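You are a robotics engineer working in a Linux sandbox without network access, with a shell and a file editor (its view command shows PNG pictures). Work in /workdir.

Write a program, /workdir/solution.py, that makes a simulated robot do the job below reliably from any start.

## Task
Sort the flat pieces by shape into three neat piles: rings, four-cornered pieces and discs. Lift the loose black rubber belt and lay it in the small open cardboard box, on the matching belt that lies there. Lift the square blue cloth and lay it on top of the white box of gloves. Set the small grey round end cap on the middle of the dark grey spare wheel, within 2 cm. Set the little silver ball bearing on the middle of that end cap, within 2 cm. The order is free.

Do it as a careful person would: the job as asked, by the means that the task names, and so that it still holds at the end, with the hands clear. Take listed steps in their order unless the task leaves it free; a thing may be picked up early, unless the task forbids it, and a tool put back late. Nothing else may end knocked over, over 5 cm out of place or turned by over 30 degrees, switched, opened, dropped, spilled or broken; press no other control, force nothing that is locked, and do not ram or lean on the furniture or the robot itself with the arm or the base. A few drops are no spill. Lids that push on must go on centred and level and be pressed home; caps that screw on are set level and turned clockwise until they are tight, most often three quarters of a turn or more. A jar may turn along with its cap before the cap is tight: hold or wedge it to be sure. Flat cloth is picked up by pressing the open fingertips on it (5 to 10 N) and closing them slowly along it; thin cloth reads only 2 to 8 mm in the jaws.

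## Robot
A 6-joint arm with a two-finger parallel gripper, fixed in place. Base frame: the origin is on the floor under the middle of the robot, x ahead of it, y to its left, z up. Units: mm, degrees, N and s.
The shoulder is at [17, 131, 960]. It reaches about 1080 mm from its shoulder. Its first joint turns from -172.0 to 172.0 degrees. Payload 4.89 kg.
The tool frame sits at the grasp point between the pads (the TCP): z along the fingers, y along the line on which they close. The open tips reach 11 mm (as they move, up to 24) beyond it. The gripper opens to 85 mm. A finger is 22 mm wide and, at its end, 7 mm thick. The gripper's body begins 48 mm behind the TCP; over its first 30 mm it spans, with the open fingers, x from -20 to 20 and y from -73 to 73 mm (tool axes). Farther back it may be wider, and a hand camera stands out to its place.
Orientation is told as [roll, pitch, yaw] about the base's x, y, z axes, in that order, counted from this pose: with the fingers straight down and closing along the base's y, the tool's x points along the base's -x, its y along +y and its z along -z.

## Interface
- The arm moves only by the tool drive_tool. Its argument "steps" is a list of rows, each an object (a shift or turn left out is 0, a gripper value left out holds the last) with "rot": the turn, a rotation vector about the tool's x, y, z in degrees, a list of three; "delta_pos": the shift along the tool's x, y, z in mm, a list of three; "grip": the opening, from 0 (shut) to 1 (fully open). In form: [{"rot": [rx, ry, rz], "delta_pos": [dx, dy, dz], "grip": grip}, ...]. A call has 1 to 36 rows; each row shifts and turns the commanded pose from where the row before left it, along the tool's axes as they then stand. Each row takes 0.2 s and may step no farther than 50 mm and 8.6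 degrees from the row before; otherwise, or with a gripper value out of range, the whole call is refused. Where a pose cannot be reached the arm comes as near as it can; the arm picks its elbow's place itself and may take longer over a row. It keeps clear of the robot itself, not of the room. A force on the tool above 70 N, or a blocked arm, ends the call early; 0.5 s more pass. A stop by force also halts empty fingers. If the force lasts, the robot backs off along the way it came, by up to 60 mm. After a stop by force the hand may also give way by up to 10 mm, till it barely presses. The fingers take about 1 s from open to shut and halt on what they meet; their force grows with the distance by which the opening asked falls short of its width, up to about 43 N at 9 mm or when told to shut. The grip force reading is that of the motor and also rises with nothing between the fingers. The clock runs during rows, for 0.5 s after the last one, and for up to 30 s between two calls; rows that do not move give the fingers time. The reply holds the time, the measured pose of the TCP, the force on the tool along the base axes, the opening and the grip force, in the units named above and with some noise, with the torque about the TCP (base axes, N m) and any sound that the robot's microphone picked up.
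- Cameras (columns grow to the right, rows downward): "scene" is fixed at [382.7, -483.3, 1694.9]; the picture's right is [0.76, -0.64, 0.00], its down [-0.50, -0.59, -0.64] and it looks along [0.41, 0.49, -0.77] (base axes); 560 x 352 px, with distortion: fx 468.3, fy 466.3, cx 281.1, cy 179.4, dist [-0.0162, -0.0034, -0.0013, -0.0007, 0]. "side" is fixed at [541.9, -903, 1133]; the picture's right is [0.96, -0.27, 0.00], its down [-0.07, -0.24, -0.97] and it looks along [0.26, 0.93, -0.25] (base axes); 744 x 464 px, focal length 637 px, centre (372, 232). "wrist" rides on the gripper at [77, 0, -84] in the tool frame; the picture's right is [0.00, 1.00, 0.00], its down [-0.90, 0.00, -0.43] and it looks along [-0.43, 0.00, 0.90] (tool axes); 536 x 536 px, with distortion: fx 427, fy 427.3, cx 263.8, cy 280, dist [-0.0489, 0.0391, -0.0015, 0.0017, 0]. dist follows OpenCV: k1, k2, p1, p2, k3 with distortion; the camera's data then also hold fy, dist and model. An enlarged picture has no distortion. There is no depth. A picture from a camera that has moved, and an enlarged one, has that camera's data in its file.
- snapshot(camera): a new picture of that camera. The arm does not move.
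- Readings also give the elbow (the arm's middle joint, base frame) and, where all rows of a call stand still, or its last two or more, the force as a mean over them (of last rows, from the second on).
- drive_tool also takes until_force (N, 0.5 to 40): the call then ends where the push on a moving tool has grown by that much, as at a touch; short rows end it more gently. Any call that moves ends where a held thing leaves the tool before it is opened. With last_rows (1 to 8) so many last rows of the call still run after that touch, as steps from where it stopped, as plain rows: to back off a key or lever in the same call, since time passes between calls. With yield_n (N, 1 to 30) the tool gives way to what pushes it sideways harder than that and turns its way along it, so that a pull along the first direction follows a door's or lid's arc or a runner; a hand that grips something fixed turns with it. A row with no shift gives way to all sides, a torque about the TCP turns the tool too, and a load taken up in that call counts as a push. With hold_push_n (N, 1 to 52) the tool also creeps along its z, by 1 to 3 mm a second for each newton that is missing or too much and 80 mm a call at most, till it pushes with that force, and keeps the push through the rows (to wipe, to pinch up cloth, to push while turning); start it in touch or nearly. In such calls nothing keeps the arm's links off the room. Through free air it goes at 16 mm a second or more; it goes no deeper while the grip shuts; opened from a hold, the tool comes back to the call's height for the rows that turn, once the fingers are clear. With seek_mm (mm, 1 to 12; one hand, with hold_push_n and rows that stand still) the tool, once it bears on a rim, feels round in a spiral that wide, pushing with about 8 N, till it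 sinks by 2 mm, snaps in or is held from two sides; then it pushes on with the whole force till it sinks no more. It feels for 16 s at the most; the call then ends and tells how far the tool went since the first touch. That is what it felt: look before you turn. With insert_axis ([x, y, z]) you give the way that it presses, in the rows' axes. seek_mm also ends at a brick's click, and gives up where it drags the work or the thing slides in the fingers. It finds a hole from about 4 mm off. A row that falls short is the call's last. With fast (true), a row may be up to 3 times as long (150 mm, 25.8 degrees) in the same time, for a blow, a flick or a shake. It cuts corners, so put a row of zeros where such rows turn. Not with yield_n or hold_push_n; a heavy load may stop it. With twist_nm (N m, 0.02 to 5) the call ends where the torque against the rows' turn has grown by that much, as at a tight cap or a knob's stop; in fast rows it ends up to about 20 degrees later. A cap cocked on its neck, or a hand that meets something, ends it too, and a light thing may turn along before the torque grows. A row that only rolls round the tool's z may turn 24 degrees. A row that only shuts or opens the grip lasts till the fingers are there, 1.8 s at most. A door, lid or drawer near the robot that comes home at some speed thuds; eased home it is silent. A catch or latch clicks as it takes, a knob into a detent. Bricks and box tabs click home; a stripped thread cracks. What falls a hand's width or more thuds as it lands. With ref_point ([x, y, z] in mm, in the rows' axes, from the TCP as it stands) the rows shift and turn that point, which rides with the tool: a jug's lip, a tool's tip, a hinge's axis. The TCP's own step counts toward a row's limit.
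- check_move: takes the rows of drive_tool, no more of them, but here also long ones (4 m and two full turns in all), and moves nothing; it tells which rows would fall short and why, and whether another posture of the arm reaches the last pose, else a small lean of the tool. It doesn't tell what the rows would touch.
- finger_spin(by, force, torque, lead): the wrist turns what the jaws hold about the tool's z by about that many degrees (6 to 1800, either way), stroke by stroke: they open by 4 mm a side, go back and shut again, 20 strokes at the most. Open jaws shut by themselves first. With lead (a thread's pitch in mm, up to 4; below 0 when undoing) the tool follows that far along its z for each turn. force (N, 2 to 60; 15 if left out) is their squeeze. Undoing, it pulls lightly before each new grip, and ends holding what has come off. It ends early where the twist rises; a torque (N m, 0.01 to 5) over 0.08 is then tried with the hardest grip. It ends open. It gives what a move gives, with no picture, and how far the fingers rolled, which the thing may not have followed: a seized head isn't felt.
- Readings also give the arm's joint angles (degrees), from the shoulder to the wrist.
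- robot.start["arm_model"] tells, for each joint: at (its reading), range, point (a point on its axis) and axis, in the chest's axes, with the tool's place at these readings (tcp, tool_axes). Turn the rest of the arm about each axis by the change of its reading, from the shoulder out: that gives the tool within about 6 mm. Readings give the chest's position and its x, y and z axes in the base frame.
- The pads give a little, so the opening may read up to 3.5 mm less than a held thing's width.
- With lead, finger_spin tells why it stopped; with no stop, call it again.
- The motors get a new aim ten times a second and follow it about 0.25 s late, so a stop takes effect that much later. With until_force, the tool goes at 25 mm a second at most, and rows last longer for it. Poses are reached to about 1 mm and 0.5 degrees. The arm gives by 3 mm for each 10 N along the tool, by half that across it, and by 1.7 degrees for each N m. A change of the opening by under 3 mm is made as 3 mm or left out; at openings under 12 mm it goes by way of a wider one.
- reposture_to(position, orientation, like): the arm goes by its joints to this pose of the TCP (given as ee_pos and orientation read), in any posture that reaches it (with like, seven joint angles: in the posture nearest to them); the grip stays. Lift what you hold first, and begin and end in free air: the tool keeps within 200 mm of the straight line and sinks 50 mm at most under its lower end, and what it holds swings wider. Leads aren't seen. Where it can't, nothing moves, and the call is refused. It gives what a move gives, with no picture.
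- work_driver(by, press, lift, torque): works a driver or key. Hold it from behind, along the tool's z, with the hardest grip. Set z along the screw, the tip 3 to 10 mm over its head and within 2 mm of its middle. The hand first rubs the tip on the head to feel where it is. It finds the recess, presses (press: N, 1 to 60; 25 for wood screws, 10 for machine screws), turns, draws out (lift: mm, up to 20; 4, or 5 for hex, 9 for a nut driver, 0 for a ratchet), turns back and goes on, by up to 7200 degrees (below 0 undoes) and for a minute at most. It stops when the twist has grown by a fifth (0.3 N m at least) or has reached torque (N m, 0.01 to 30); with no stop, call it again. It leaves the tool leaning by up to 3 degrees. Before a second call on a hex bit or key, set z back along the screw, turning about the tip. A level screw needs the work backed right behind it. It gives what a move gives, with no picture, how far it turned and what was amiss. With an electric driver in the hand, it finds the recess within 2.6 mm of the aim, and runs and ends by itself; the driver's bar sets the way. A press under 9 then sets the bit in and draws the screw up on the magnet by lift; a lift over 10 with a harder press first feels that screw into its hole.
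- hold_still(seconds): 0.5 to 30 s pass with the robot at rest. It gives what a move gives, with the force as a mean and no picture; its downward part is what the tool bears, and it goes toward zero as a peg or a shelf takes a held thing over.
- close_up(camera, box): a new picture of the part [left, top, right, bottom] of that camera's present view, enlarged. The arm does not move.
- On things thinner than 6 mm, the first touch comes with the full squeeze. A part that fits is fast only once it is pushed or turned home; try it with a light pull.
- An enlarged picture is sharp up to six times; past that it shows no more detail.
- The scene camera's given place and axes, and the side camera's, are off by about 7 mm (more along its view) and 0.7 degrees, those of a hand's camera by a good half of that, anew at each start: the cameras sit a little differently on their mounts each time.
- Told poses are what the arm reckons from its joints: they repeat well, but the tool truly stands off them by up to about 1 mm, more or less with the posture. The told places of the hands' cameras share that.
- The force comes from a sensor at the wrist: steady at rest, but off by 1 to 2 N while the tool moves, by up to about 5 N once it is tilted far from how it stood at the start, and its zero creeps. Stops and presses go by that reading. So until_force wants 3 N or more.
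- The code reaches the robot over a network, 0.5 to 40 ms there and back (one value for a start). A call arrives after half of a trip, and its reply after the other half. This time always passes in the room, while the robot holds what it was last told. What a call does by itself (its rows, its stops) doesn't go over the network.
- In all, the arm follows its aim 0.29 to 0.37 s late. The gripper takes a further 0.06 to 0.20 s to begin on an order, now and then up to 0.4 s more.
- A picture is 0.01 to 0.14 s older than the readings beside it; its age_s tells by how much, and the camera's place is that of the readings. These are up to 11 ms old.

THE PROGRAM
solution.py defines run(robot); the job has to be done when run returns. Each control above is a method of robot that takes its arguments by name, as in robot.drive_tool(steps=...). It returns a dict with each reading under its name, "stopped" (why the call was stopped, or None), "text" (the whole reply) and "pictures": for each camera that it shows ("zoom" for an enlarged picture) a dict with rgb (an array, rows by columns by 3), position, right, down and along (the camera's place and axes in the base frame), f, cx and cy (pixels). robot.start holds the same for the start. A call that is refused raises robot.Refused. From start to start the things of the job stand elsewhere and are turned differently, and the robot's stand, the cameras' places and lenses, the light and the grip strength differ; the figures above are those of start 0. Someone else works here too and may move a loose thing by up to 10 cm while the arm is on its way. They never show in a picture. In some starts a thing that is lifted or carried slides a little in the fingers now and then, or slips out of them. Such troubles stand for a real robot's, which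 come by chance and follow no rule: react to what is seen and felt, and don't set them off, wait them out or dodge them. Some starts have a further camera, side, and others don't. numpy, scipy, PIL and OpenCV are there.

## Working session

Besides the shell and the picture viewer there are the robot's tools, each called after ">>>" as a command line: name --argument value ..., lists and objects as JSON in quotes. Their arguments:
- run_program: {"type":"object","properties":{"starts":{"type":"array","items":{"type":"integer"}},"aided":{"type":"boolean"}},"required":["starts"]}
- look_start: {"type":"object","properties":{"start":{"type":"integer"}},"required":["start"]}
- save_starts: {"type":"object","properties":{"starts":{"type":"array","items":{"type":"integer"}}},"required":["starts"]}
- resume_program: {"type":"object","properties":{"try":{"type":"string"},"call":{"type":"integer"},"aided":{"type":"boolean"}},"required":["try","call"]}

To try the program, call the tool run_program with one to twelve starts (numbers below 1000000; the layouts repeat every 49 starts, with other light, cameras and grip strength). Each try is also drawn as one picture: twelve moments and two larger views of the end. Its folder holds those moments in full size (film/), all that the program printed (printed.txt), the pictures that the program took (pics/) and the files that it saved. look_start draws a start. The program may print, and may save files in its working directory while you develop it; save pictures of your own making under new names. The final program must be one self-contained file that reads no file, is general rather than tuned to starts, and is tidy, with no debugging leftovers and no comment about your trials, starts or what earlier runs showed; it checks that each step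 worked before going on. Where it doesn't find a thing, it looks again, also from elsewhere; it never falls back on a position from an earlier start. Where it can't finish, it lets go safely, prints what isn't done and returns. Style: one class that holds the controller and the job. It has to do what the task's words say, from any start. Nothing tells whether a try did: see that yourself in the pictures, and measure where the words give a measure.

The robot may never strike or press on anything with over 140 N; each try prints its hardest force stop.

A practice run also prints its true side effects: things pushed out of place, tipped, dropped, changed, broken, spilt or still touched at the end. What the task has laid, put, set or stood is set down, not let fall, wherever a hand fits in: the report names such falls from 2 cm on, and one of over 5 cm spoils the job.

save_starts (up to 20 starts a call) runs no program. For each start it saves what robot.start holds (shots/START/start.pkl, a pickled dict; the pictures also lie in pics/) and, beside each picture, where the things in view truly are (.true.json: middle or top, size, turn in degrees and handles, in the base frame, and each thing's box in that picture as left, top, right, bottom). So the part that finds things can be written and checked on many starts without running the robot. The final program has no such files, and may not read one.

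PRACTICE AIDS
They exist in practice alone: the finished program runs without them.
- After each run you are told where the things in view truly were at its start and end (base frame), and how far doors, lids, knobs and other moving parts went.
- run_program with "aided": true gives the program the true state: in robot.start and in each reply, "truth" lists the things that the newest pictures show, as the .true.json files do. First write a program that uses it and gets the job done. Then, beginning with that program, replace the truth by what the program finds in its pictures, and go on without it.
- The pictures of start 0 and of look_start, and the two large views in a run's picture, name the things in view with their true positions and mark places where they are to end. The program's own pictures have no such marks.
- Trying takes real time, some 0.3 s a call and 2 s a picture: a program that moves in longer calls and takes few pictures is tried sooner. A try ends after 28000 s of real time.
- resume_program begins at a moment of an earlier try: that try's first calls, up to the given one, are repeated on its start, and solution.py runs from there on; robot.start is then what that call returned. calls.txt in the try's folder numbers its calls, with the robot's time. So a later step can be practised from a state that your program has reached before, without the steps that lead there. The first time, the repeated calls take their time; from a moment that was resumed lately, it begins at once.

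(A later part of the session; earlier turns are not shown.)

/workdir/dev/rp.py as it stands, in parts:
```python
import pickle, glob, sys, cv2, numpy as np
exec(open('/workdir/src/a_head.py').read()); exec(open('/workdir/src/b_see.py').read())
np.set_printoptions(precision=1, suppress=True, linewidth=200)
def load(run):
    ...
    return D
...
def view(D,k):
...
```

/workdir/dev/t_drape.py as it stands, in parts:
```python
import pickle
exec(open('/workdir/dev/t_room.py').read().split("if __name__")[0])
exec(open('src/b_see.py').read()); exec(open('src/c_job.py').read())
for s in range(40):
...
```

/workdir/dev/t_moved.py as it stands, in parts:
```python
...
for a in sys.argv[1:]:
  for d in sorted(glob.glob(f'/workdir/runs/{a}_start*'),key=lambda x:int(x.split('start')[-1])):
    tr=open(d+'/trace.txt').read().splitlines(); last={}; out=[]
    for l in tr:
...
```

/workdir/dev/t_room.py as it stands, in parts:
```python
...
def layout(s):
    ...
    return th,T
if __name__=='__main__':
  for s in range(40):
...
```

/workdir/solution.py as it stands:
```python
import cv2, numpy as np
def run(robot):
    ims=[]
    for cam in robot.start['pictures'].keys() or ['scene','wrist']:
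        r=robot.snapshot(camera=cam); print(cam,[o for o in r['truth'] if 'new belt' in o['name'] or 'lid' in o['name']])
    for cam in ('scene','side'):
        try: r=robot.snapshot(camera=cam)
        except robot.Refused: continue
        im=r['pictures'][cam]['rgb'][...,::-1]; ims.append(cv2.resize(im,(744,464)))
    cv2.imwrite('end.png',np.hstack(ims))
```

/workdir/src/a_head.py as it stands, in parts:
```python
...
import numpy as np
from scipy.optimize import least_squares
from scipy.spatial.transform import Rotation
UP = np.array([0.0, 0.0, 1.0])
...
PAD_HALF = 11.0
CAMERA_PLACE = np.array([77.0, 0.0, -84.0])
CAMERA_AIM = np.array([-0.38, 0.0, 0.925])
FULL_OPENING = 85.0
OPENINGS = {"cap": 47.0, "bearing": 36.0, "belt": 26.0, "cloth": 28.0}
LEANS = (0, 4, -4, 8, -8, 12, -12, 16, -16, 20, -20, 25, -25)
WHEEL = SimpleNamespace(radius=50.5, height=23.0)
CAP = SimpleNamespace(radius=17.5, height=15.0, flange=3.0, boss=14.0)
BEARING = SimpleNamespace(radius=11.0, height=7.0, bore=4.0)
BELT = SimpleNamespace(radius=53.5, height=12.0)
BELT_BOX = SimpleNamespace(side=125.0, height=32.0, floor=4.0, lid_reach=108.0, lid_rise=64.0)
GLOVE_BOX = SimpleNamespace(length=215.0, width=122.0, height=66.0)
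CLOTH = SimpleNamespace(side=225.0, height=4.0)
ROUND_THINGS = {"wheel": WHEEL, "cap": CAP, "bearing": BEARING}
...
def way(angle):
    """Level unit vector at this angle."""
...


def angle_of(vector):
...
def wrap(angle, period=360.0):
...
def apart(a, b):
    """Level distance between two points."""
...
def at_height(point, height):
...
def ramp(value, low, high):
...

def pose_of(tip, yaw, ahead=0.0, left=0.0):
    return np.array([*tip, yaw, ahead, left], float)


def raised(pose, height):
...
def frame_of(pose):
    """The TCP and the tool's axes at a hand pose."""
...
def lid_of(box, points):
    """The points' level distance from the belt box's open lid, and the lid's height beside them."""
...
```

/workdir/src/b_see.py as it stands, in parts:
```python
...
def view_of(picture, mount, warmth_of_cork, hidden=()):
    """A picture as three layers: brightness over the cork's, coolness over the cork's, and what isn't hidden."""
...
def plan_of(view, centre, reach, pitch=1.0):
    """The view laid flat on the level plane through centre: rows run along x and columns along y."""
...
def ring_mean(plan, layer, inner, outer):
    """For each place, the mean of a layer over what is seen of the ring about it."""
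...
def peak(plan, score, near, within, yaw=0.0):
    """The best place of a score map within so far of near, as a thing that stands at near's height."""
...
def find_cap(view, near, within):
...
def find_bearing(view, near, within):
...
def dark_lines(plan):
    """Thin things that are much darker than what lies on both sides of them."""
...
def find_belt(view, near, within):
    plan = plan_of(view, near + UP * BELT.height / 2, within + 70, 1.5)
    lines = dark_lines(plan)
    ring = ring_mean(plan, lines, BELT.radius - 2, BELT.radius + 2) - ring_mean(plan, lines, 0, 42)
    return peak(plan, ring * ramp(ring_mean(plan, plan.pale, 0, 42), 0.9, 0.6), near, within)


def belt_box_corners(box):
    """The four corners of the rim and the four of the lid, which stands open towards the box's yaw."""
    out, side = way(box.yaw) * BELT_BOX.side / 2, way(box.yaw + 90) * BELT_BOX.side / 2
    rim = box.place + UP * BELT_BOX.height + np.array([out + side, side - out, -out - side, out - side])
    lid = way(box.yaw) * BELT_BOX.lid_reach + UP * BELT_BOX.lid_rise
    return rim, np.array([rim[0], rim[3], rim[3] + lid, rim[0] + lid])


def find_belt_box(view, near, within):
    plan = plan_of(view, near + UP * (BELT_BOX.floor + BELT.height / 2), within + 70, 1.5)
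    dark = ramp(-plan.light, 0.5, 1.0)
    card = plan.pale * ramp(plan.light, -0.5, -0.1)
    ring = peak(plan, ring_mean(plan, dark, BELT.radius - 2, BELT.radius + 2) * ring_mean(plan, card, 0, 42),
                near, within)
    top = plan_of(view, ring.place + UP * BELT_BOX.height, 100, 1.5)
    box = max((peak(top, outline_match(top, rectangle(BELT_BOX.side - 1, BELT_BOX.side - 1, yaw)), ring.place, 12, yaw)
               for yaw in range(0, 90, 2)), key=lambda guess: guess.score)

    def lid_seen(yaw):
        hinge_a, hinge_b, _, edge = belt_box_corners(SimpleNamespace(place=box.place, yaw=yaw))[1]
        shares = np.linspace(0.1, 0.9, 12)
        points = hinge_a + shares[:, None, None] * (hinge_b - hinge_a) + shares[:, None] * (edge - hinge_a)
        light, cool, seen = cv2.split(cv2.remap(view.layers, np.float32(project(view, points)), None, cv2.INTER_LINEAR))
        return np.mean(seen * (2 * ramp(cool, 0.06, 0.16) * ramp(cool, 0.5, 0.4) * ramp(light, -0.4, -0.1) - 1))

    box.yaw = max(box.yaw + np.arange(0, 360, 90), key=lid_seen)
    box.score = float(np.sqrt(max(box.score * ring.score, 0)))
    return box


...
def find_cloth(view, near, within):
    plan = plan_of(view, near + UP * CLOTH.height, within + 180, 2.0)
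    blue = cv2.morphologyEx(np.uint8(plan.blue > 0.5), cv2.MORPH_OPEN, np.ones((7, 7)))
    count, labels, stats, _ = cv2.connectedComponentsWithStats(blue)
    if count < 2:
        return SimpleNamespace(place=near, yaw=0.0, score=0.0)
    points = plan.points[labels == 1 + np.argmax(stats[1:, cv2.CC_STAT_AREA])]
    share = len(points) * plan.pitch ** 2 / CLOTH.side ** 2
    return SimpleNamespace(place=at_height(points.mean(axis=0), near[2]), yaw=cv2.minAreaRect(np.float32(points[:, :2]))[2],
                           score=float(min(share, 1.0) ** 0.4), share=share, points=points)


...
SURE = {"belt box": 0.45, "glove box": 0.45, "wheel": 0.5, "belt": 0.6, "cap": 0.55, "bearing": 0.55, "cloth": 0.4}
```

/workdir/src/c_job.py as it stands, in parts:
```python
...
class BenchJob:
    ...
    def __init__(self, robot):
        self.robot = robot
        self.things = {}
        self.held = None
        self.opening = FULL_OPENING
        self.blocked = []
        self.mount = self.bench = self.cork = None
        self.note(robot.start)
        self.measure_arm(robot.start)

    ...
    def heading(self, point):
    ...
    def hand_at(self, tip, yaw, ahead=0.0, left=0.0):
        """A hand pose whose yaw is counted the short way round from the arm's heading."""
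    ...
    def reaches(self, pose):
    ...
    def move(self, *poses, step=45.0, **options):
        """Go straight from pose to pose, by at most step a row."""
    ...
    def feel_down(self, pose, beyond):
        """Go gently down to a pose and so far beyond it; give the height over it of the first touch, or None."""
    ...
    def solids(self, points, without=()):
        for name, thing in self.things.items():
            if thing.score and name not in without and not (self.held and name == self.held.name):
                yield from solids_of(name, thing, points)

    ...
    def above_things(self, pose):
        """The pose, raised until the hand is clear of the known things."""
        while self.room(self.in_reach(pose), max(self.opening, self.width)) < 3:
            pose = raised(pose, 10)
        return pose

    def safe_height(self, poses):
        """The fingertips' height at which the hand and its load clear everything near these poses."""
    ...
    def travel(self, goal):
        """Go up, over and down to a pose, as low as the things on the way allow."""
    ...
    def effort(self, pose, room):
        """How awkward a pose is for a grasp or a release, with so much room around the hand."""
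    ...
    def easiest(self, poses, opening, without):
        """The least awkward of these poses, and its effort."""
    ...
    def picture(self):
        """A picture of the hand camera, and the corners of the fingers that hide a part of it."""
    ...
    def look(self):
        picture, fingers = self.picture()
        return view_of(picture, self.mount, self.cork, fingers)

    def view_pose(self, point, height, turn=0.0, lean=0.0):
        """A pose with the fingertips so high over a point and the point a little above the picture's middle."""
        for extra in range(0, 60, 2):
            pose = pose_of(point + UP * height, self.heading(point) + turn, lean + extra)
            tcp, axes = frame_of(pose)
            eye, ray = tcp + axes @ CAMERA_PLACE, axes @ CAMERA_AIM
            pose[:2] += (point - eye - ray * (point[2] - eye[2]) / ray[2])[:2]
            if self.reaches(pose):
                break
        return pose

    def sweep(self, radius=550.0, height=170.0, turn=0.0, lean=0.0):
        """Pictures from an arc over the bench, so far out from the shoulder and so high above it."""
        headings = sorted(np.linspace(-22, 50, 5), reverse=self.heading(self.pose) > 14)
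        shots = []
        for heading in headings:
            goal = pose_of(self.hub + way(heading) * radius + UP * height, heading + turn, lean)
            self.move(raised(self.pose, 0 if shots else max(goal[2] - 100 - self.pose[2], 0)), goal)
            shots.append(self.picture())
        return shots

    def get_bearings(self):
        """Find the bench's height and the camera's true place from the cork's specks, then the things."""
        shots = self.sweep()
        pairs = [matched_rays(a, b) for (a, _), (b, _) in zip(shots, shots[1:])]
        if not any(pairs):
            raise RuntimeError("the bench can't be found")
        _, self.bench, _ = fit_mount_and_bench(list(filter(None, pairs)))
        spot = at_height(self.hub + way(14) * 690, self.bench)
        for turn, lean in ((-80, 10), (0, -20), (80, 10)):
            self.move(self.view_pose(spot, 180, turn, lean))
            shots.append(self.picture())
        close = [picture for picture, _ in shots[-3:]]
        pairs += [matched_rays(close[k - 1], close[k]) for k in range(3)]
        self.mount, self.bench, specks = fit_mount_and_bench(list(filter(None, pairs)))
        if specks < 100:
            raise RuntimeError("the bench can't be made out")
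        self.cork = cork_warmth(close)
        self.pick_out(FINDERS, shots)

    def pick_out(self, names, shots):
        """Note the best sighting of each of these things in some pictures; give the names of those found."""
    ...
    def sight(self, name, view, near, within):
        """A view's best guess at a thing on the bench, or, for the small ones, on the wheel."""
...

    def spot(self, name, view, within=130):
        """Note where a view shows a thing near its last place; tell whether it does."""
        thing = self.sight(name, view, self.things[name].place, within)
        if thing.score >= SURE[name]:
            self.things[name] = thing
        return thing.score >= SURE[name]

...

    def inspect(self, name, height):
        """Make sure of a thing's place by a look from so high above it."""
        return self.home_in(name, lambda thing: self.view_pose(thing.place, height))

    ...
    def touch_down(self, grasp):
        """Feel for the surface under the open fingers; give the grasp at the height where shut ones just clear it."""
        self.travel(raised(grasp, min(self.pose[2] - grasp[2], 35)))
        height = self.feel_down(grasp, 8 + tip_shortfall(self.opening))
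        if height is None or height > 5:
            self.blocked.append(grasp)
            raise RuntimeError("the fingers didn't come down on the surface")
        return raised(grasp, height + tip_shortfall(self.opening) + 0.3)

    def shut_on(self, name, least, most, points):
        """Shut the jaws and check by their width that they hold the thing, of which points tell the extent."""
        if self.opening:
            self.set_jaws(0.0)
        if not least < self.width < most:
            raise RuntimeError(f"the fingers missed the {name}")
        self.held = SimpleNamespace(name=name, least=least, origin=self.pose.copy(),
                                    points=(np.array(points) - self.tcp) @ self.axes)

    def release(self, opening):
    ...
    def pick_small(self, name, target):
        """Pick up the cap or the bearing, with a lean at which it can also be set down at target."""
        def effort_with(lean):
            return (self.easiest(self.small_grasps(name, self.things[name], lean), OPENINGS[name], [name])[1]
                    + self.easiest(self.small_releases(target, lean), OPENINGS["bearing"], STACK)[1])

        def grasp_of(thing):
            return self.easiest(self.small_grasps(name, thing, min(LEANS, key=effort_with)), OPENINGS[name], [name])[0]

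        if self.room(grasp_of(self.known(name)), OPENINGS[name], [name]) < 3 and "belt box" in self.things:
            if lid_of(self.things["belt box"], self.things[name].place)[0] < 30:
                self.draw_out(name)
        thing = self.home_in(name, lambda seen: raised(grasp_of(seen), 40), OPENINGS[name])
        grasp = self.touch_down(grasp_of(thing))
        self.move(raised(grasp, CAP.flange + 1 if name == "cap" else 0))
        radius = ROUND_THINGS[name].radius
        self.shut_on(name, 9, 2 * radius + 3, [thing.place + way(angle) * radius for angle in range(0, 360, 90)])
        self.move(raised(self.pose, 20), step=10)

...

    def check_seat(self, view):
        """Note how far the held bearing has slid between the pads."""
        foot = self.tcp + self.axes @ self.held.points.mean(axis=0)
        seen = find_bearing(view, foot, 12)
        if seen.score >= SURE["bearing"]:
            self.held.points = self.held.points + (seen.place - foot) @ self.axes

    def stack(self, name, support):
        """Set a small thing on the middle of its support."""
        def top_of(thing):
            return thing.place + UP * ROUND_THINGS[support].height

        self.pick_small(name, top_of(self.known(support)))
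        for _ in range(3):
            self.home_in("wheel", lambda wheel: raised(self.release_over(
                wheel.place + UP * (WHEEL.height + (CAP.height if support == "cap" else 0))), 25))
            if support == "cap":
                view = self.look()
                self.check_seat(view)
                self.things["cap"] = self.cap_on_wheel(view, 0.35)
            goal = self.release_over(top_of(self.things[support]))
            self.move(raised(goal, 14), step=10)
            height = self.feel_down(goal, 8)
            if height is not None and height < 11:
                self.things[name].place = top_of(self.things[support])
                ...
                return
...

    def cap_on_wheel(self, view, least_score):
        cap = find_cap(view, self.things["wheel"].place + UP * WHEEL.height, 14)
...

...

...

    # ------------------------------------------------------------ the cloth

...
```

>>> resume_program --try "023_start400007" --call 27 --aided true

```text
start 400007: the program ran to its end; ended at 76 s after 4 calls; force stops 0; side effects: new belt is still touched; picture: runs/025_start400007/film.png
truly, at the start (base frame, mm): roll end cap middle [582.0, 81.0, 788.0], turned -153.0 degrees; spare wheel middle [758.0, 189.0, 791.0], turned 65.0 degrees; ball bearing middle [740.0, 47.0, 783.0], turned -91.0 degrees; new belt middle [825.0, 450.0, 786.0]; belt box middle [577.0, 702.0, 796.0], turned -152.0 degrees; microfibre cloth middle [632.0, -152.0, 783.0], its own corners [[512.0, -40.0, 783.0], [519.0, -264.0, 784.0], [745.0, -259.0, 783.0], [738.0, -35.0, 784.0]], 100% lying open; box of nitrile gloves middle [866.0, -111.0, 813.0], turned 56.0 degrees
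truly, at the end (base frame, mm): roll end cap middle [582.0, 81.0, 788.0], turned -153.0 degrees; spare wheel middle [758.0, 189.0, 791.0], turned 65.0 degrees; ball bearing middle [740.0, 47.0, 783.0], turned -91.0 degrees; new belt middle [602.0, 692.0, 927.0]; belt box middle [577.0, 702.0, 796.0], turned -152.0 degrees; microfibre cloth middle [632.0, -152.0, 783.0], its own corners [[512.0, -40.0, 783.0], [519.0, -264.0, 784.0], [745.0, -259.0, 783.0], [738.0, -35.0, 784.0]], 100% lying open; box of nitrile gloves middle [866.0, -111.0, 813.0], turned 56.0 degrees; belt box lid middle [607.0, 646.0, 877.0], turned to 91.2 degrees (shut 0.0, open 150.0); boxed belt middle [577.0, 702.0, 790.0]
truly, parts that move: belt box lid turns from 0 (shut) to 150 (open) degrees: 150 at the start, 91.2 to 150 on the way, 91.2 at the end; worn bristle barrel turns from 0 (shut) to 360 (open) degrees: -0 at the start, -0 to -0 on the way, -0 at the end; new bristle barrel turns from 0 (shut) to 360 (open) degrees: 0 at the start, 0 to 0 on the way, 0 at the end; white height cam turns from 0 (shut) to 180 (open) degrees: 0 at the start, 0 to 0 on the way, 0 at the end
scene [{'name': 'new belt', 'centre': [602.0, 692.0, 927.0], 'corners': [[660.0, 699.0, 939.0], [560.0, 735.0, 918.0], [543.0, 680.0, 920.0], [648.0, 655.0, 947.0]], 'top_z': 957.0}, {'name': 'belt box lid', 'centre': [607.0, 646.0, 877.0], 'handles': [[608.0, 644.0, 940.0]], 'moves': 'turns', 'axis': [0.88, 0.47, 0.0], 'pivot': [606.0, 647.0, 813.0], 'now': 91.2, 'shut_open': [0.0, 150.0]}]
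wrist [{'name': 'new belt', 'centre': [602.0, 692.0, 927.0], 'corners': [[660.0, 699.0, 939.0], [560.0, 735.0, 918.0], [543.0, 680.0, 919.0], [648.0, 655.0, 947.0]], 'top_z': 957.0}, {'name': 'belt box lid', 'centre': [607.0, 646.0, 877.0], 'handles': [[608.0, 644.0, 940.0]], 'moves': 'turns', 'axis': [0.88, 0.47, 0.0], 'pivot': [606.0, 647.0, 813.0], 'now': 91.2, 'shut_open': [0.0, 150.0]}]
```

```bash
cd /workdir && cat > dev/t_moved2.py <<'EOF'
import sys,re,ast
exec(open('/workdir/dev/t_room.py').read().split("if __name__")[0])
for a in sys.argv[1:]:
  for d in sorted(glob.glob(f'/workdir/runs/{a}_start*'),key=lambda x:int(x.split('start')[-1])):
    s=int(d.split('start')[-1])%49
    if s>39: continue
    th,_=layout(s); l=[l for l in open(d+'/trace.txt') if l.startswith('pick_out')][0]
    P=ast.literal_eval(l[9:l.index(' missing')])
    e={n:round(apart(v[0],th[n].place)) for n,v in P.items() if n in th}
    print(d.split('start')[-1],{n:v for n,v in e.items() if v>6},'min',min((v[2],n) for n,v in P.items()),end=' | ')
EOF
python dev/t_moved2.py 015 016 020 023; echo; grep -n "box_belt\|sight belt box\|search" runs/023_start400007/trace.txt | head -12; sed -n '/sight belt box \[577.0/,/belt box can/p' runs/023_start400007/trace.txt | grep -v picture | cut -c1-170 | sed -n '58,100p' | grep -v "drive [567]  \|1090\|1091"
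```

```text
1 {} min (0.73, 'belt box') | 2 {} min (0.68, 'glove box') | 4 {} min (0.68, 'belt box') | 9 {} min (0.6, 'glove box') | 12 {} min (0.55, 'belt box') | 18 {} min (0.69, 'belt box') | 34 {} min (0.64, 'glove box') | 0 {} min (0.67, 'glove box') | 3 {} min (0.5, 'glove box') | 5 {} min (0.71, 'glove box') | 6 {} min (0.78, 'belt box') | 7 {} min (0.71, 'belt box') | 8 {} min (0.83, 'belt box') | 10 {} min (0.68, 'glove box') | 11 {} min (0.59, 'glove box') | 13 {} min (0.69, 'belt box') | 14 {} min (0.7, 'belt box') | 15 {} min (0.82, 'belt box') | 16 {} min (0.67, 'glove box') | 17 {} min (0.56, 'glove box') | 19 {} min (0.64, 'glove box') | 1000 {} min (0.75, 'belt box') | 30003 {} min (0.82, 'glove box') | 400007 {} min (0.73, 'belt box') | 
19:>> box_belt
22:         sight belt box [575.8, 702.1, 778.9] yaw 298 score 0.86
34:         sight belt box [575.9, 702.1, 778.9] yaw 298 score 0.66
37:!! box_belt the belt doesn't go down into the box
44:>> box_belt
47:         sight belt box [577.0, 700.3, 778.9] yaw 118 score 0.66
51:search belt
108:search belt
170:         sight belt box [495.6, 757.5, 778.9] yaw 176 score 0.13
171:search belt box
174:         sight belt box [424.6, 607.9, 778.9] yaw 274 score 0.07
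177:         sight belt box [673.4, 904.9, 778.9] yaw 0 score 0.05
pick_out {} missing ['belt']
pick_out {'belt': ([808.0, 468.0, 779.0], 0, 0.67)} missing []
   224.6 drive 9  -> [769.2, 506.0, 813.0, 45.2, -0.3, 0.4] w 85.2 F [0.6, 0.3, 0.7]  
   226.5 drive 6 {'until_force': 3.5} -> [769.9, 505.6, 786.6, 45.2, 0.3, -0.1] w 85.2 F [1.1, 0.0, 0.3]  
   230.3 drive 20 {'until_force': 3.5} -> [770.0, 505.4, 765.6, 44.7, -0.2, 0.0] w 85.2 F [0.8, 0.3, 0.8] stopped in row 16: the force on the tool changed by as much as w
   231.2 drive 1  -> [769.2, 506.1, 780.0, 45.2, 0.3, -0.1] w 85.2 F [0.5, 0.0, 0.3]  
   233.3 drive 1  -> [769.7, 505.8, 781.5, 45.2, 0.3, -0.1] w 2.4 F [1.1, -1.1, 2.7]  
   234.4 drive 2  -> [770.0, 506.4, 795.2, 45.2, 0.3, -0.0] w 2.1 F [0.5, 0.1, -0.3]  
   238.5 drive 17  -> [545.4, 710.8, 905.5, 73.0, 0.1, 0.1] w 2.1 F [1.3, 0.2, 3.4]  
         sight belt box [495.6, 757.5, 778.9] yaw 176 score 0.13
search belt box
         sight belt box [424.6, 607.9, 778.9] yaw 274 score 0.07
   243.6 drive 10  -> [616.6, 639.5, 948.8, 123.2, 9.8, 0.2] w 2.1 F [-0.1, 0.0, 0.5]  
         sight belt box [673.4, 904.9, 778.9] yaw 0 score 0.05
   248.3 drive 18  -> [507.7, 720.7, 949.2, -16.2, 10.0, 0.3] w 2.1 F [0.5, 0.2, 0.5]  
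         sight belt box [433.9, 814.9, 778.9] yaw 90 score 0.27
   251.7 drive 12  -> [413.5, 422.9, 1131.0, 49.5, -0.2, -0.1] w 2.1 F [0.4, -0.1, 0.4]  
pick_out {} missing ['belt box']
pick_out {} missing ['belt box']
pick_out {} missing ['belt box']
```

```bash
cd /workdir && cp -r src src_v1 && python - <<'EOF'
def sub(s,a,b):
    assert s.count(a)==1,(s.count(a),a); return s.replace(a,b)
h=open('src/a_head.py').read()
h=sub(h,"from scipy.optimize","from scipy import ndimage\nfrom scipy.optimize")
h=sub(h,"CAMERA_AIM = np.array([-0.38, 0.0, 0.925])","CAMERA_TILT = 22.0")
h=sub(h,"BELT = SimpleNamespace(radius=53.5, height=12.0)","BELT = SimpleNamespace(radius=53.5, height=12.0, hang=115.0)")
h=sub(h,"CLOTH = SimpleNamespace(side=225.0, height=4.0)","CLOTH = SimpleNamespace(side=225.0, height=4.0, hang=280.0)")
h=sub(h,"def pose_of(tip",'''def ring_about(centre, radius, count=12):
    return centre + radius * np.array([way(360 * k / count) for k in range(count)])


def pose_of(tip''')
open('src/a_head.py','w').write(h)

b=open('src/b_see.py').read()
b=sub(b,'''    return peak(plan, ring * ramp(ring_mean(plan, plan.pale, 0, 42), 0.9, 0.6), near, within)
''','''    belt = peak(plan, ring * ramp(ring_mean(plan, plan.pale, 0, 42), 0.9, 0.6), near, within)
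    belt.wall = [(belt.place + way(angle) * BELT.radius, angle) for angle in range(0, 360, 15)]
    return belt


def trace_belt(views, near, box):
    """The loose belt, however it is bent or tilted, as the points that lie on a dark line in every view; or None."""
    layers = [[plan_of(view, near + UP * height, 150, 2.0) for view in views] for height in range(2, 100, 2)]
    points = np.array([plans[0].points for plans in layers])
    dark = np.array([np.min([dark_lines(plan) for plan in plans], axis=0) for plans in layers]) > 0.6
    boxed = np.linalg.norm(points[..., :2] - box.place[:2], axis=-1) < BELT.radius + 8
    dark &= ~boxed | (points[..., 2] > box.place[2] + BELT_BOX.floor + BELT.height + 3)
    labels, count = ndimage.label(dark, np.ones((3, 3, 3)))
    if not count:
        return None
    points = points[labels == 1 + np.argmax(np.bincount(labels[dark] - 1))]
    middle, wall = points.mean(axis=0), []
    for angle in range(0, 360, 15):
        offsets = points - middle
        crossing = points[(offsets @ way(angle) > 10) & (np.abs(offsets @ way(angle + 90)) < 3)]
        if len(crossing) >= 8:
            foot = at_height(np.median(crossing, axis=0), np.median(crossing[:, 2]) - BELT.height / 2)
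            piece = points[np.linalg.norm(points[:, :2] - foot[:2], axis=1) < 14, :2]
            across = angle_of(np.linalg.eigh(np.cov(piece.T))[1][:, 0])
            wall.append((foot, angle + wrap(across - angle, 180)))
    return SimpleNamespace(place=at_height(middle, near[2]), wall=wall, score=1.0) if len(wall) > 6 else None
''')
a=b.index('def belt_box_corners(box):'); z=b.index('def find_belt_box(')
b=b[:a]+b[z:]
b=sub(b,'''        hinge_a, hinge_b, _, edge = belt_box_corners(SimpleNamespace(place=box.place, yaw=yaw))[1]
        shares = np.linspace(0.1, 0.9, 12)
        points = hinge_a + shares[:, None, None] * (hinge_b - hinge_a) + shares[:, None] * (edge - hinge_a)
''','''        hinge = box.place + way(yaw) * BELT_BOX.side / 2 + UP * BELT_BOX.height
        shares = np.linspace(0.1, 0.9, 12)[:, None]
        points = (hinge + shares * (way(yaw) * BELT_BOX.lid_reach + UP * BELT_BOX.lid_rise)
                  + (shares[:, None] - 0.5) * way(yaw + 90) * BELT_BOX.side)
''')
b=sub(b,"score=float(min(share, 1.0) ** 0.4), share=share, points=points)","score=float(min(share, 1.0) ** 0.4), points=points)")
open('src/b_see.py','w').write(b)

s=open('src/c_job.py').read()
s=sub(s,"""        self.mount = self.bench = self.cork = None
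""","""        self.handled = set()
        self.mount = self.bench = self.cork = self.view = None
""")
s=sub(s,'''            if thing.score and name not in without and not (self.held and name == self.held.name):''','''            if name not in without and not (self.held and name == self.held.name):''')
s=sub(s,'''        """The pose, raised until the hand is clear of the known things."""
''','''        """The pose, raised until the hand and its load are clear of the known things."""
        if self.held:
            pose = raised(pose, max(self.safe_height([pose]) - pose[2], 0))
''')
s=sub(s,'''        picture, fingers = self.picture()
        return view_of(picture, self.mount, self.cork, fingers)
''','''        picture, fingers = self.picture()
        self.view = view_of(picture, self.mount, self.cork, fingers)
        return self.view
''')
a=s.index('    def view_pose('); z=s.index('    def sweep(')
s=s[:a]+'''    def view_pose(self, point, height, turn=0.0, tilt=CAMERA_TILT):
        """A pose with the fingertips so high over a point, from which the camera looks at it.

        The line of sight is tilted by tilt from upright, in the direction that is turn left of the arm's heading.
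        """
        twist = np.clip(wrap(turn), -80, 80)
        for extra in range(0, 60, 2):
            lean = tilt * way(turn - twist) - CAMERA_TILT * way(0) + extra * way(-twist)
            pose = pose_of(point + UP * height, self.heading(point) + twist, *lean[:2])
            tcp, axes = frame_of(pose)
            eye, ray = tcp + axes @ CAMERA_PLACE, axes @ np.array([-np.tan(np.radians(CAMERA_TILT)), 0, 1])
            pose[:2] += (point - eye - ray * (point[2] - eye[2]) / ray[2])[:2]
            if self.reaches(pose):
                break
        return pose

    def look_at(self, point, height, turn=0.0, tilt=CAMERA_TILT):
        if not self.held:
            self.opening = FULL_OPENING
        self.travel(self.above_things(self.view_pose(point, height, turn, tilt)))
        return self.look()

'''+s[z:]
s=sub(s,'''        for turn, lean in ((-80, 10), (0, -20), (80, 10)):
            self.move(self.view_pose(spot, 180, turn, lean))''','''        for turn, tilt in ((-80, 32), (0, 2), (80, 32)):
            self.move(self.view_pose(spot, 180, turn, tilt))''')
a=s.index('    def spot('); z=s.index('    def inspect(')
s=s[:a]+'''    def spot(self, name, view, near, within):
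        """Note where a view shows a thing; tell whether it does."""
        thing = self.sight(name, view, near, within)
        if thing.score >= SURE[name]:
            self.things[name] = thing
        return thing.score >= SURE[name]

    def search(self, name):
        """Look for a thing from several sides around its last place, under the lid, and all over the bench."""
        looks = []
        if name in self.things:
            self.things[name].score = 0.0
            looks += [(at_height(self.things[name].place, self.bench), 240, turn) for turn in (0, 75, -75)]
        if name in ("cap", "bearing") and "belt box" in self.things and not self.held:
            box = self.things["belt box"]
            under = box.place + way(box.yaw) * (BELT_BOX.side + BELT_BOX.lid_reach) / 2
            looks += [(under, 125, box.yaw + side - self.heading(under), 48) for side in (180, 115, -115)]
        if any(self.spot(name, self.look_at(*look), look[0], 220) for look in looks):
            return
        if self.held:
            raise RuntimeError(f"the {name} isn't where it was")
        self.opening = FULL_OPENING
        for arc in ({}, {"radius": 620, "height": 130, "turn": 70, "lean": 12},
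                    {"radius": 620, "height": 130, "turn": -70, "lean": 12}, {"radius": 760, "height": 130, "lean": -10}):
            if self.pick_out([name], self.sweep(**arc)):
                return
        raise LookupError(f"the {name} can't be found")

    def known(self, name):
        """A thing as last seen; it is looked for first if it hasn't been seen yet, or has been lost since."""
        if name not in self.things or not self.things[name].score:
            self.search(name)
        return self.things[name]

    def home_in(self, name, pose_for, opening=FULL_OPENING):
        """Go to the pose that pose_for gives for a thing and look, until the thing is seen to be where it was."""
        misses = 0
        for _ in range(6):
            before = self.known(name)
            if not self.held:
                self.opening = opening
            self.travel(self.above_things(pose_for(before)))
            if self.spot(name, self.look(), before.place, 130):
                if apart(self.things[name].place, before.place) < 6:
                    return self.things[name]
                continue
            misses += 1
            self.search(name)
            if misses > 1 and apart(self.things[name].place, before.place) < 6:
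                if not self.held:
                    self.opening = opening
                self.travel(self.above_things(pose_for(self.things[name])))
                self.look()
                return self.things[name]
        raise RuntimeError(f"the {name} isn't seen at the same place twice")

'''+s[z:]
s=sub(s,'''        if height is None or height > 5:
            self.blocked''','''        if height is None:
            return grasp
        if height > 5:
            self.blocked''')
s=sub(s,'''        self.held = SimpleNamespace(name=name''','''        self.handled.add(name)
        self.held = SimpleNamespace(name=name''')
s=sub(s,"[thing.place + way(angle) * radius for angle in range(0, 360, 90)])","ring_about(thing.place, radius))")
s=sub(s,'''                view = self.look()
                self.check_seat(view)
                self.things["cap"] = self.cap_on_wheel(view, 0.35)
''','''                self.check_seat()
                self.see_cap_on_wheel(0.35)
''')
s=sub(s,"def check_seat(self, view):","def check_seat(self):"); s=sub(s,"find_bearing(view, foot, 12)","find_bearing(self.view, foot, 12)")
a=s.index('    def cap_on_wheel('); z=s.index('    # ------------------------------------------------------------ the cloth')
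s=s[:a]+'''    def see_cap_on_wheel(self, least_score):
        cap = find_cap(self.view, self.things["wheel"].place + UP * WHEEL.height, 14)
        if cap.score < least_score:
            raise RuntimeError("the cap isn't on the middle of the wheel")
        self.things["cap"] = cap

    def set_cap(self):
        self.stack("cap", "wheel")

    def set_bearing(self):
        if apart(self.known("cap").place, self.known("wheel").place) > 20:
            raise LookupError("there is no cap on the wheel")
        self.stack("bearing", "cap")

    def check_cap(self):
        self.inspect("wheel", 110)
        self.see_cap_on_wheel(0.4)

    def check_bearing(self):
        self.check_cap()
        bearing = find_bearing(self.view, self.things["cap"].place + UP * CAP.height, 7)
        if bearing.score < SURE["bearing"]:
            raise RuntimeError("the bearing isn't on the middle of the cap")
        self.things["bearing"] = bearing

    # ------------------------------------------------------------ the belt

    def belt_pinch(self, wall, opening, hand, lean):
        """The best pinch on a belt's wall (points of its foot, with their outward angles), and its effort.

        hand tells on which side of the hand the ring is.
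        """
        lift = UP * PAD_HALF * np.sin(np.radians(abs(lean)))
        return self.easiest([self.hand_at(foot + lift, angle + 90 * hand, lean) for foot, angle in wall], opening, ["belt"])

    def belt_grasp(self, belt, hand, lean):
        return self.belt_pinch(belt.wall, OPENINGS["belt"], hand, lean)

    def belt_release(self, box, hand, lean):
        """The best pinch in a corner of the box, where the fingers have room beside the belt."""
        seat = box.place + UP * (BELT_BOX.floor + BELT.height)
        corners = [(seat + way(angle) * BELT.radius, angle) for angle in box.yaw + np.arange(45, 360, 90)]
        return self.belt_pinch(corners, 11, hand, lean)

    def way_out(self, belt):
        """The shortest level shift that takes the belt out from under the lid."""
        wall = np.array([foot for foot, _ in belt.wall])
        low = wall[wall[:, 2] < self.bench + 8]
        shifts = (way(angle) * distance for distance in range(0, 130, 10) for angle in range(0, 360, 30))
        return next((shift for shift in shifts if np.all(lid_of(self.things["belt box"], low + shift)[0] > 4)), np.zeros(3))

    def pick_belt(self, box):
        """Pinch the belt's wall and lift it a little; give the hand and the lean with which it is held."""
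        def style_for(belt):
            return min(product((1, -1), LEANS),
                       key=lambda style: self.belt_grasp(belt, *style)[1] + self.belt_release(box, *style)[1])

        belt = None
        if "belt" in self.handled:
            near = at_height(self.things["belt"].place, self.bench)
            belt = trace_belt([self.look_at(near, 170, turn, 30) for turn in (110, 0, -110)], near, box)
        if not belt:
            belt = self.home_in("belt", lambda seen: raised(self.belt_grasp(seen, *style_for(seen))[0], 85), OPENINGS["belt"])
        self.things["belt"], self.opening, style = belt, OPENINGS["belt"], style_for(belt)
        self.move(raised(self.touch_down(self.belt_grasp(belt, *style)[0]), 0.7))
        self.shut_on("belt", 0.6, 3.2, ring_about(self.pose[:3] - UP * BELT.hang, BELT.hang / 2))
        self.move(np.concatenate([self.pose[:3] + self.way_out(belt) + UP * 15, self.pose[3:]]), step=10)
        return style

    def box_belt(self):
        style = self.pick_belt(self.inspect("belt box", 150))

        def on_the_way_in(box, ahead, height):
            pose = self.belt_release(box, *style)[0]
            pose[:3] += (box.place - at_height(pose, box.place[2])) / BELT.radius * ahead + UP * height
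            return pose

        box = self.home_in("belt box", lambda seen: on_the_way_in(seen, 22, 110))
        path = [on_the_way_in(box, ahead, height) for ahead, height in ((22, 80), (22, 40), (12, 18), (1.5, 1))]
        self.move(path[0], step=15)
        if self.move(*path[1:3], step=5, until_force=8) or (self.feel_down(path[3], 2) or 0) > 9:
            raise RuntimeError("the belt doesn't go down into the box")
        self.things["belt"].place = box.place + UP * (BELT_BOX.floor + BELT.height)
        self.release(11)

    def check_belt(self):
        box = self.inspect("belt box", 150)
        if "belt" not in self.handled or not self.things["belt"].score or apart(self.things["belt"].place, box.place) > 20:
            raise RuntimeError("the belt isn't in the box")
        if stray_rubber(self.view, box) > 60:
            raise RuntimeError("the belt doesn't lie flat in the box")

'''+s[z:]
open('src/c_job.py','w').write(s)
EOF
cat > dev/t_stray.py <<'EOF'
import re,sys
exec(open('/workdir/dev/rp.py').read().split("if __name__")[0])
ims=[]
for d in sorted(glob.glob('/workdir/runs/016_*')+glob.glob('/workdir/runs/020_*')+glob.glob('/workdir/runs/023_*')):
    if '400007' in d: continue
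    D=load(d.split('/')[-1]); tr=open(d+'/trace.txt').read(); out=[]
    for k,p,y in re.findall(r'>> (?:check|box)_belt.*?picture #(\d+)\s+sight belt box (\[.*?\]) yaw (\S+)',tr,re.S):
        v=view(D,int(k)); box=SimpleNamespace(place=np.array(eval(p)),yaw=float(y))
        plan=plan_of(v,box.place+UP*24,100); r=np.linalg.norm(plan.points[...,:2]-box.place[:2],axis=2)
        black=np.percentile(plan.light[np.abs(r-53.5)<2],30); card=np.median(plan.light[r<35])
        m=(plan.light<black+0.25*(card-black))&(plan.seen>0)&(dark_lines(plan)>.5)
        out.append('%d/%d/%d in%d A%d'%((m&(r>62)&(r<95)).sum(),(m&(r>64)&(r<95)).sum(),(m&(r>66)&(r<95)).sum(),(m&(r<38)).sum(),((plan.light<black+0.3*(card-black))&(r<62)).sum()))
    print(d.split('/')[-1],' | '.join(out))
EOF
python dev/t_stray.py
```

```text
016_start12 767/610/490 in17 A3795 | 288/220/189 in0 A4167 | 330/250/198 in0 A4163
016_start18 688/514/367 in43 A4040 | 653/467/332 in45 A3759 | 639/449/310 in42 A3750
016_start2 345/227/140 in0 A3471 | 239/125/52 in0 A3518 | 199/97/41 in0 A3575
016_start34 338/195/101 in0 A3777 | 109/55/27 in0 A3763 | 121/60/28 in0 A3744
016_start4 602/435/327 in0 A3682 | 567/416/294 in0 A3772 | 562/410/284 in0 A3813
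016_start9 497/377/278 in0 A3935 | 420/323/233 in0 A3468 | 340/245/169 in0 A3444
020_start0 305/229/190 in0 A3737 | 943/845/766 in0 A3932 | 874/790/723 in0 A4012
020_start10 419/319/252 in0 A3289 | 164/112/89 in0 A4036 | 165/103/84 in0 A4067
020_start11 448/304/196 in0 A3884 | 16/0/0 in0 A3981 | 22/2/0 in0 A4036
020_start13 591/428/328 in0 A3737 | 1293/1119/995 in0 A4555 | 1311/1139/1010 in0 A4617
020_start14 701/571/508 in0 A3244 | 1639/1374/1148 in0 A3795 | 1641/1350/1120 in0 A3855
020_start3 364/229/139 in0 A3786 | 577/435/356 in0 A4253 | 518/381/311 in0 A4250
020_start5 692/515/404 in0 A3671 | 1018/852/720 in0 A3876 | 980/818/690 in0 A3831
020_start6 367/269/226 in0 A3315 | 290/195/139 in0 A3608 | 284/203/150 in0 A3623
020_start7 112/41/5 in0 A3525 | 290/179/92 in0 A3594 | 285/176/90 in0 A3592
020_start8 553/379/253 in0 A3844 | 118/62/46 in0 A4045 | 94/46/30 in0 A4017
023_start1000 596/508/463 in0 A3615 | 675/506/419 in0 A4205 | 662/502/424 in0 A4203
023_start15 464/313/230 in0 A3793 | 418/218/169 in0 A4414 | 433/222/170 in0 A4420
023_start16 157/78/58 in0 A3407 | 526/349/214 in0 A3424 | 533/359/226 in0 A3421
023_start17 277/187/141 in0 A3405 | 147/70/41 in0 A4032 | 129/49/25 in0 A4020
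023_start19 410/253/157 in0 A3530 | 411/223/148 in0 A3997 | 425/237/169 in0 A4018
023_start2001 351/215/130 in0 A3645 | 308/166/80 in0 A3997 | 291/148/65 in0 A3975
023_start30003 601/457/374 in0 A3902 | 636/442/304 in0 A3928 | 626/449/307 in0 A3918
```

```bash
cd /workdir; ls; wc -l src/*.py src_v1/*.py; cat mk.sh mkx.sh; cat dev/tail.py
```

```text
dev
mk.sh
mkx.sh
pics
runs
shots
solution.py
src
src_v1
start0
v
   142 src/a_head.py
   285 src/b_see.py
   640 src/c_job.py
   137 src_v1/a_head.py
   267 src_v1/b_see.py
   594 src_v1/c_job.py
  2065 total
#!/bin/sh
cd /workdir; cat src/a_head.py src/b_see.py src/c_job.py > solution.py; [ "$1" = final ] || cat dev/tail.py >> solution.py; python -c "import ast;ast.parse(open('solution.py').read())"; wc -l solution.py
#!/bin/sh
cd /workdir; cat src/a_head.py src/b_see.py src/c_job.py > solution.py; echo "$2" >> solution.py; cat dev/$1 >> solution.py


# ---- development logging only
import pickle as _pickle, time as _time
_LOG, _LINES = [], []
def _say(*a):
    _LINES.append(' '.join(str(x) for x in a))
def _wrap(name, fn):
    old = getattr(BenchJob, name)
    setattr(BenchJob, name, lambda self, *a, **k: fn(old, self, *a, **k))
def _note(old, self, reply):
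    self._t = reply.get('time_s'); self._reply = reply
    return old(self, reply)
def _drive(old, self, rows, **o):
    try: return old(self, rows, **o)
    finally:
        r = self._reply
        _say(f'  {self._t:6.1f} drive {len(rows)} {o or ""} ->', self.pose.round(1).tolist(), 'w', self.width, 'F', r['wrist_force'], (r.get('stopped') or '')[:150], r.get('sound') or r.get('sounds') or '')
def _picture(old, self):
    r = self.robot.snapshot(camera='wrist')
    p = r['pictures']['wrist']; f = [self.tcp + b @ self.axes.T for b in finger_blocks(self.width)]
    _LOG.append(dict(pic={k: v for k, v in p.items() if k != 'rgb'}, fingers=f, t=self._t, truth=r.get('truth'), held=self.held and self.held.name, pose=self.pose.copy()))
    _say(f'  {self._t:6.1f} picture #{len(_LOG)-1}')
    return p, f
def _sight(old, self, name, view, near, within):
    t = old(self, name, view, near, within)
    if within < 400: _say(f'         sight {name} {t.place.round(1).tolist()} yaw {t.yaw:.0f} score {t.score:.2f}')
    return t
def _pick_out(old, self, names, shots):
    f = old(self, names, shots)
    _say('pick_out', {n: (self.things[n].place.round().tolist(), round(float(self.things[n].yaw)), round(self.things[n].score, 2)) for n in f}, 'missing', [n for n in names if n not in f])
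    if len(f) < len(names): print('missing', [n for n in names if n not in f])
    return f
def _fails(old, self, action):
    _say('>>', action.__name__)
    t = old(self, action)
    if t: print(f'{self._t:.0f}s {action.__name__}: {t[:110]}'); _say('!!', action.__name__, t)
    return t
def _search(old, self, name):
    print(f'{self._t:.0f}s search {name}'); _say('search', name)
    return old(self, name)
for _n, _f in dict(note=_note, drive=_drive, picture=_picture, sight=_sight, pick_out=_pick_out, fails=_fails, search=_search).items(): _wrap(_n, _f)
def run(robot):
    job = BenchJob(robot)
    try: job.run()
    finally:
        print(f'{job._t:.0f}s {len(_LOG)} pictures')
        open('trace.txt', 'w').write('\n'.join(_LINES) + '\n')
        _pickle.dump(dict(log=_LOG, mount=job.mount, bench=job.bench, cork=job.cork), open('log.pkl', 'wb'))
```

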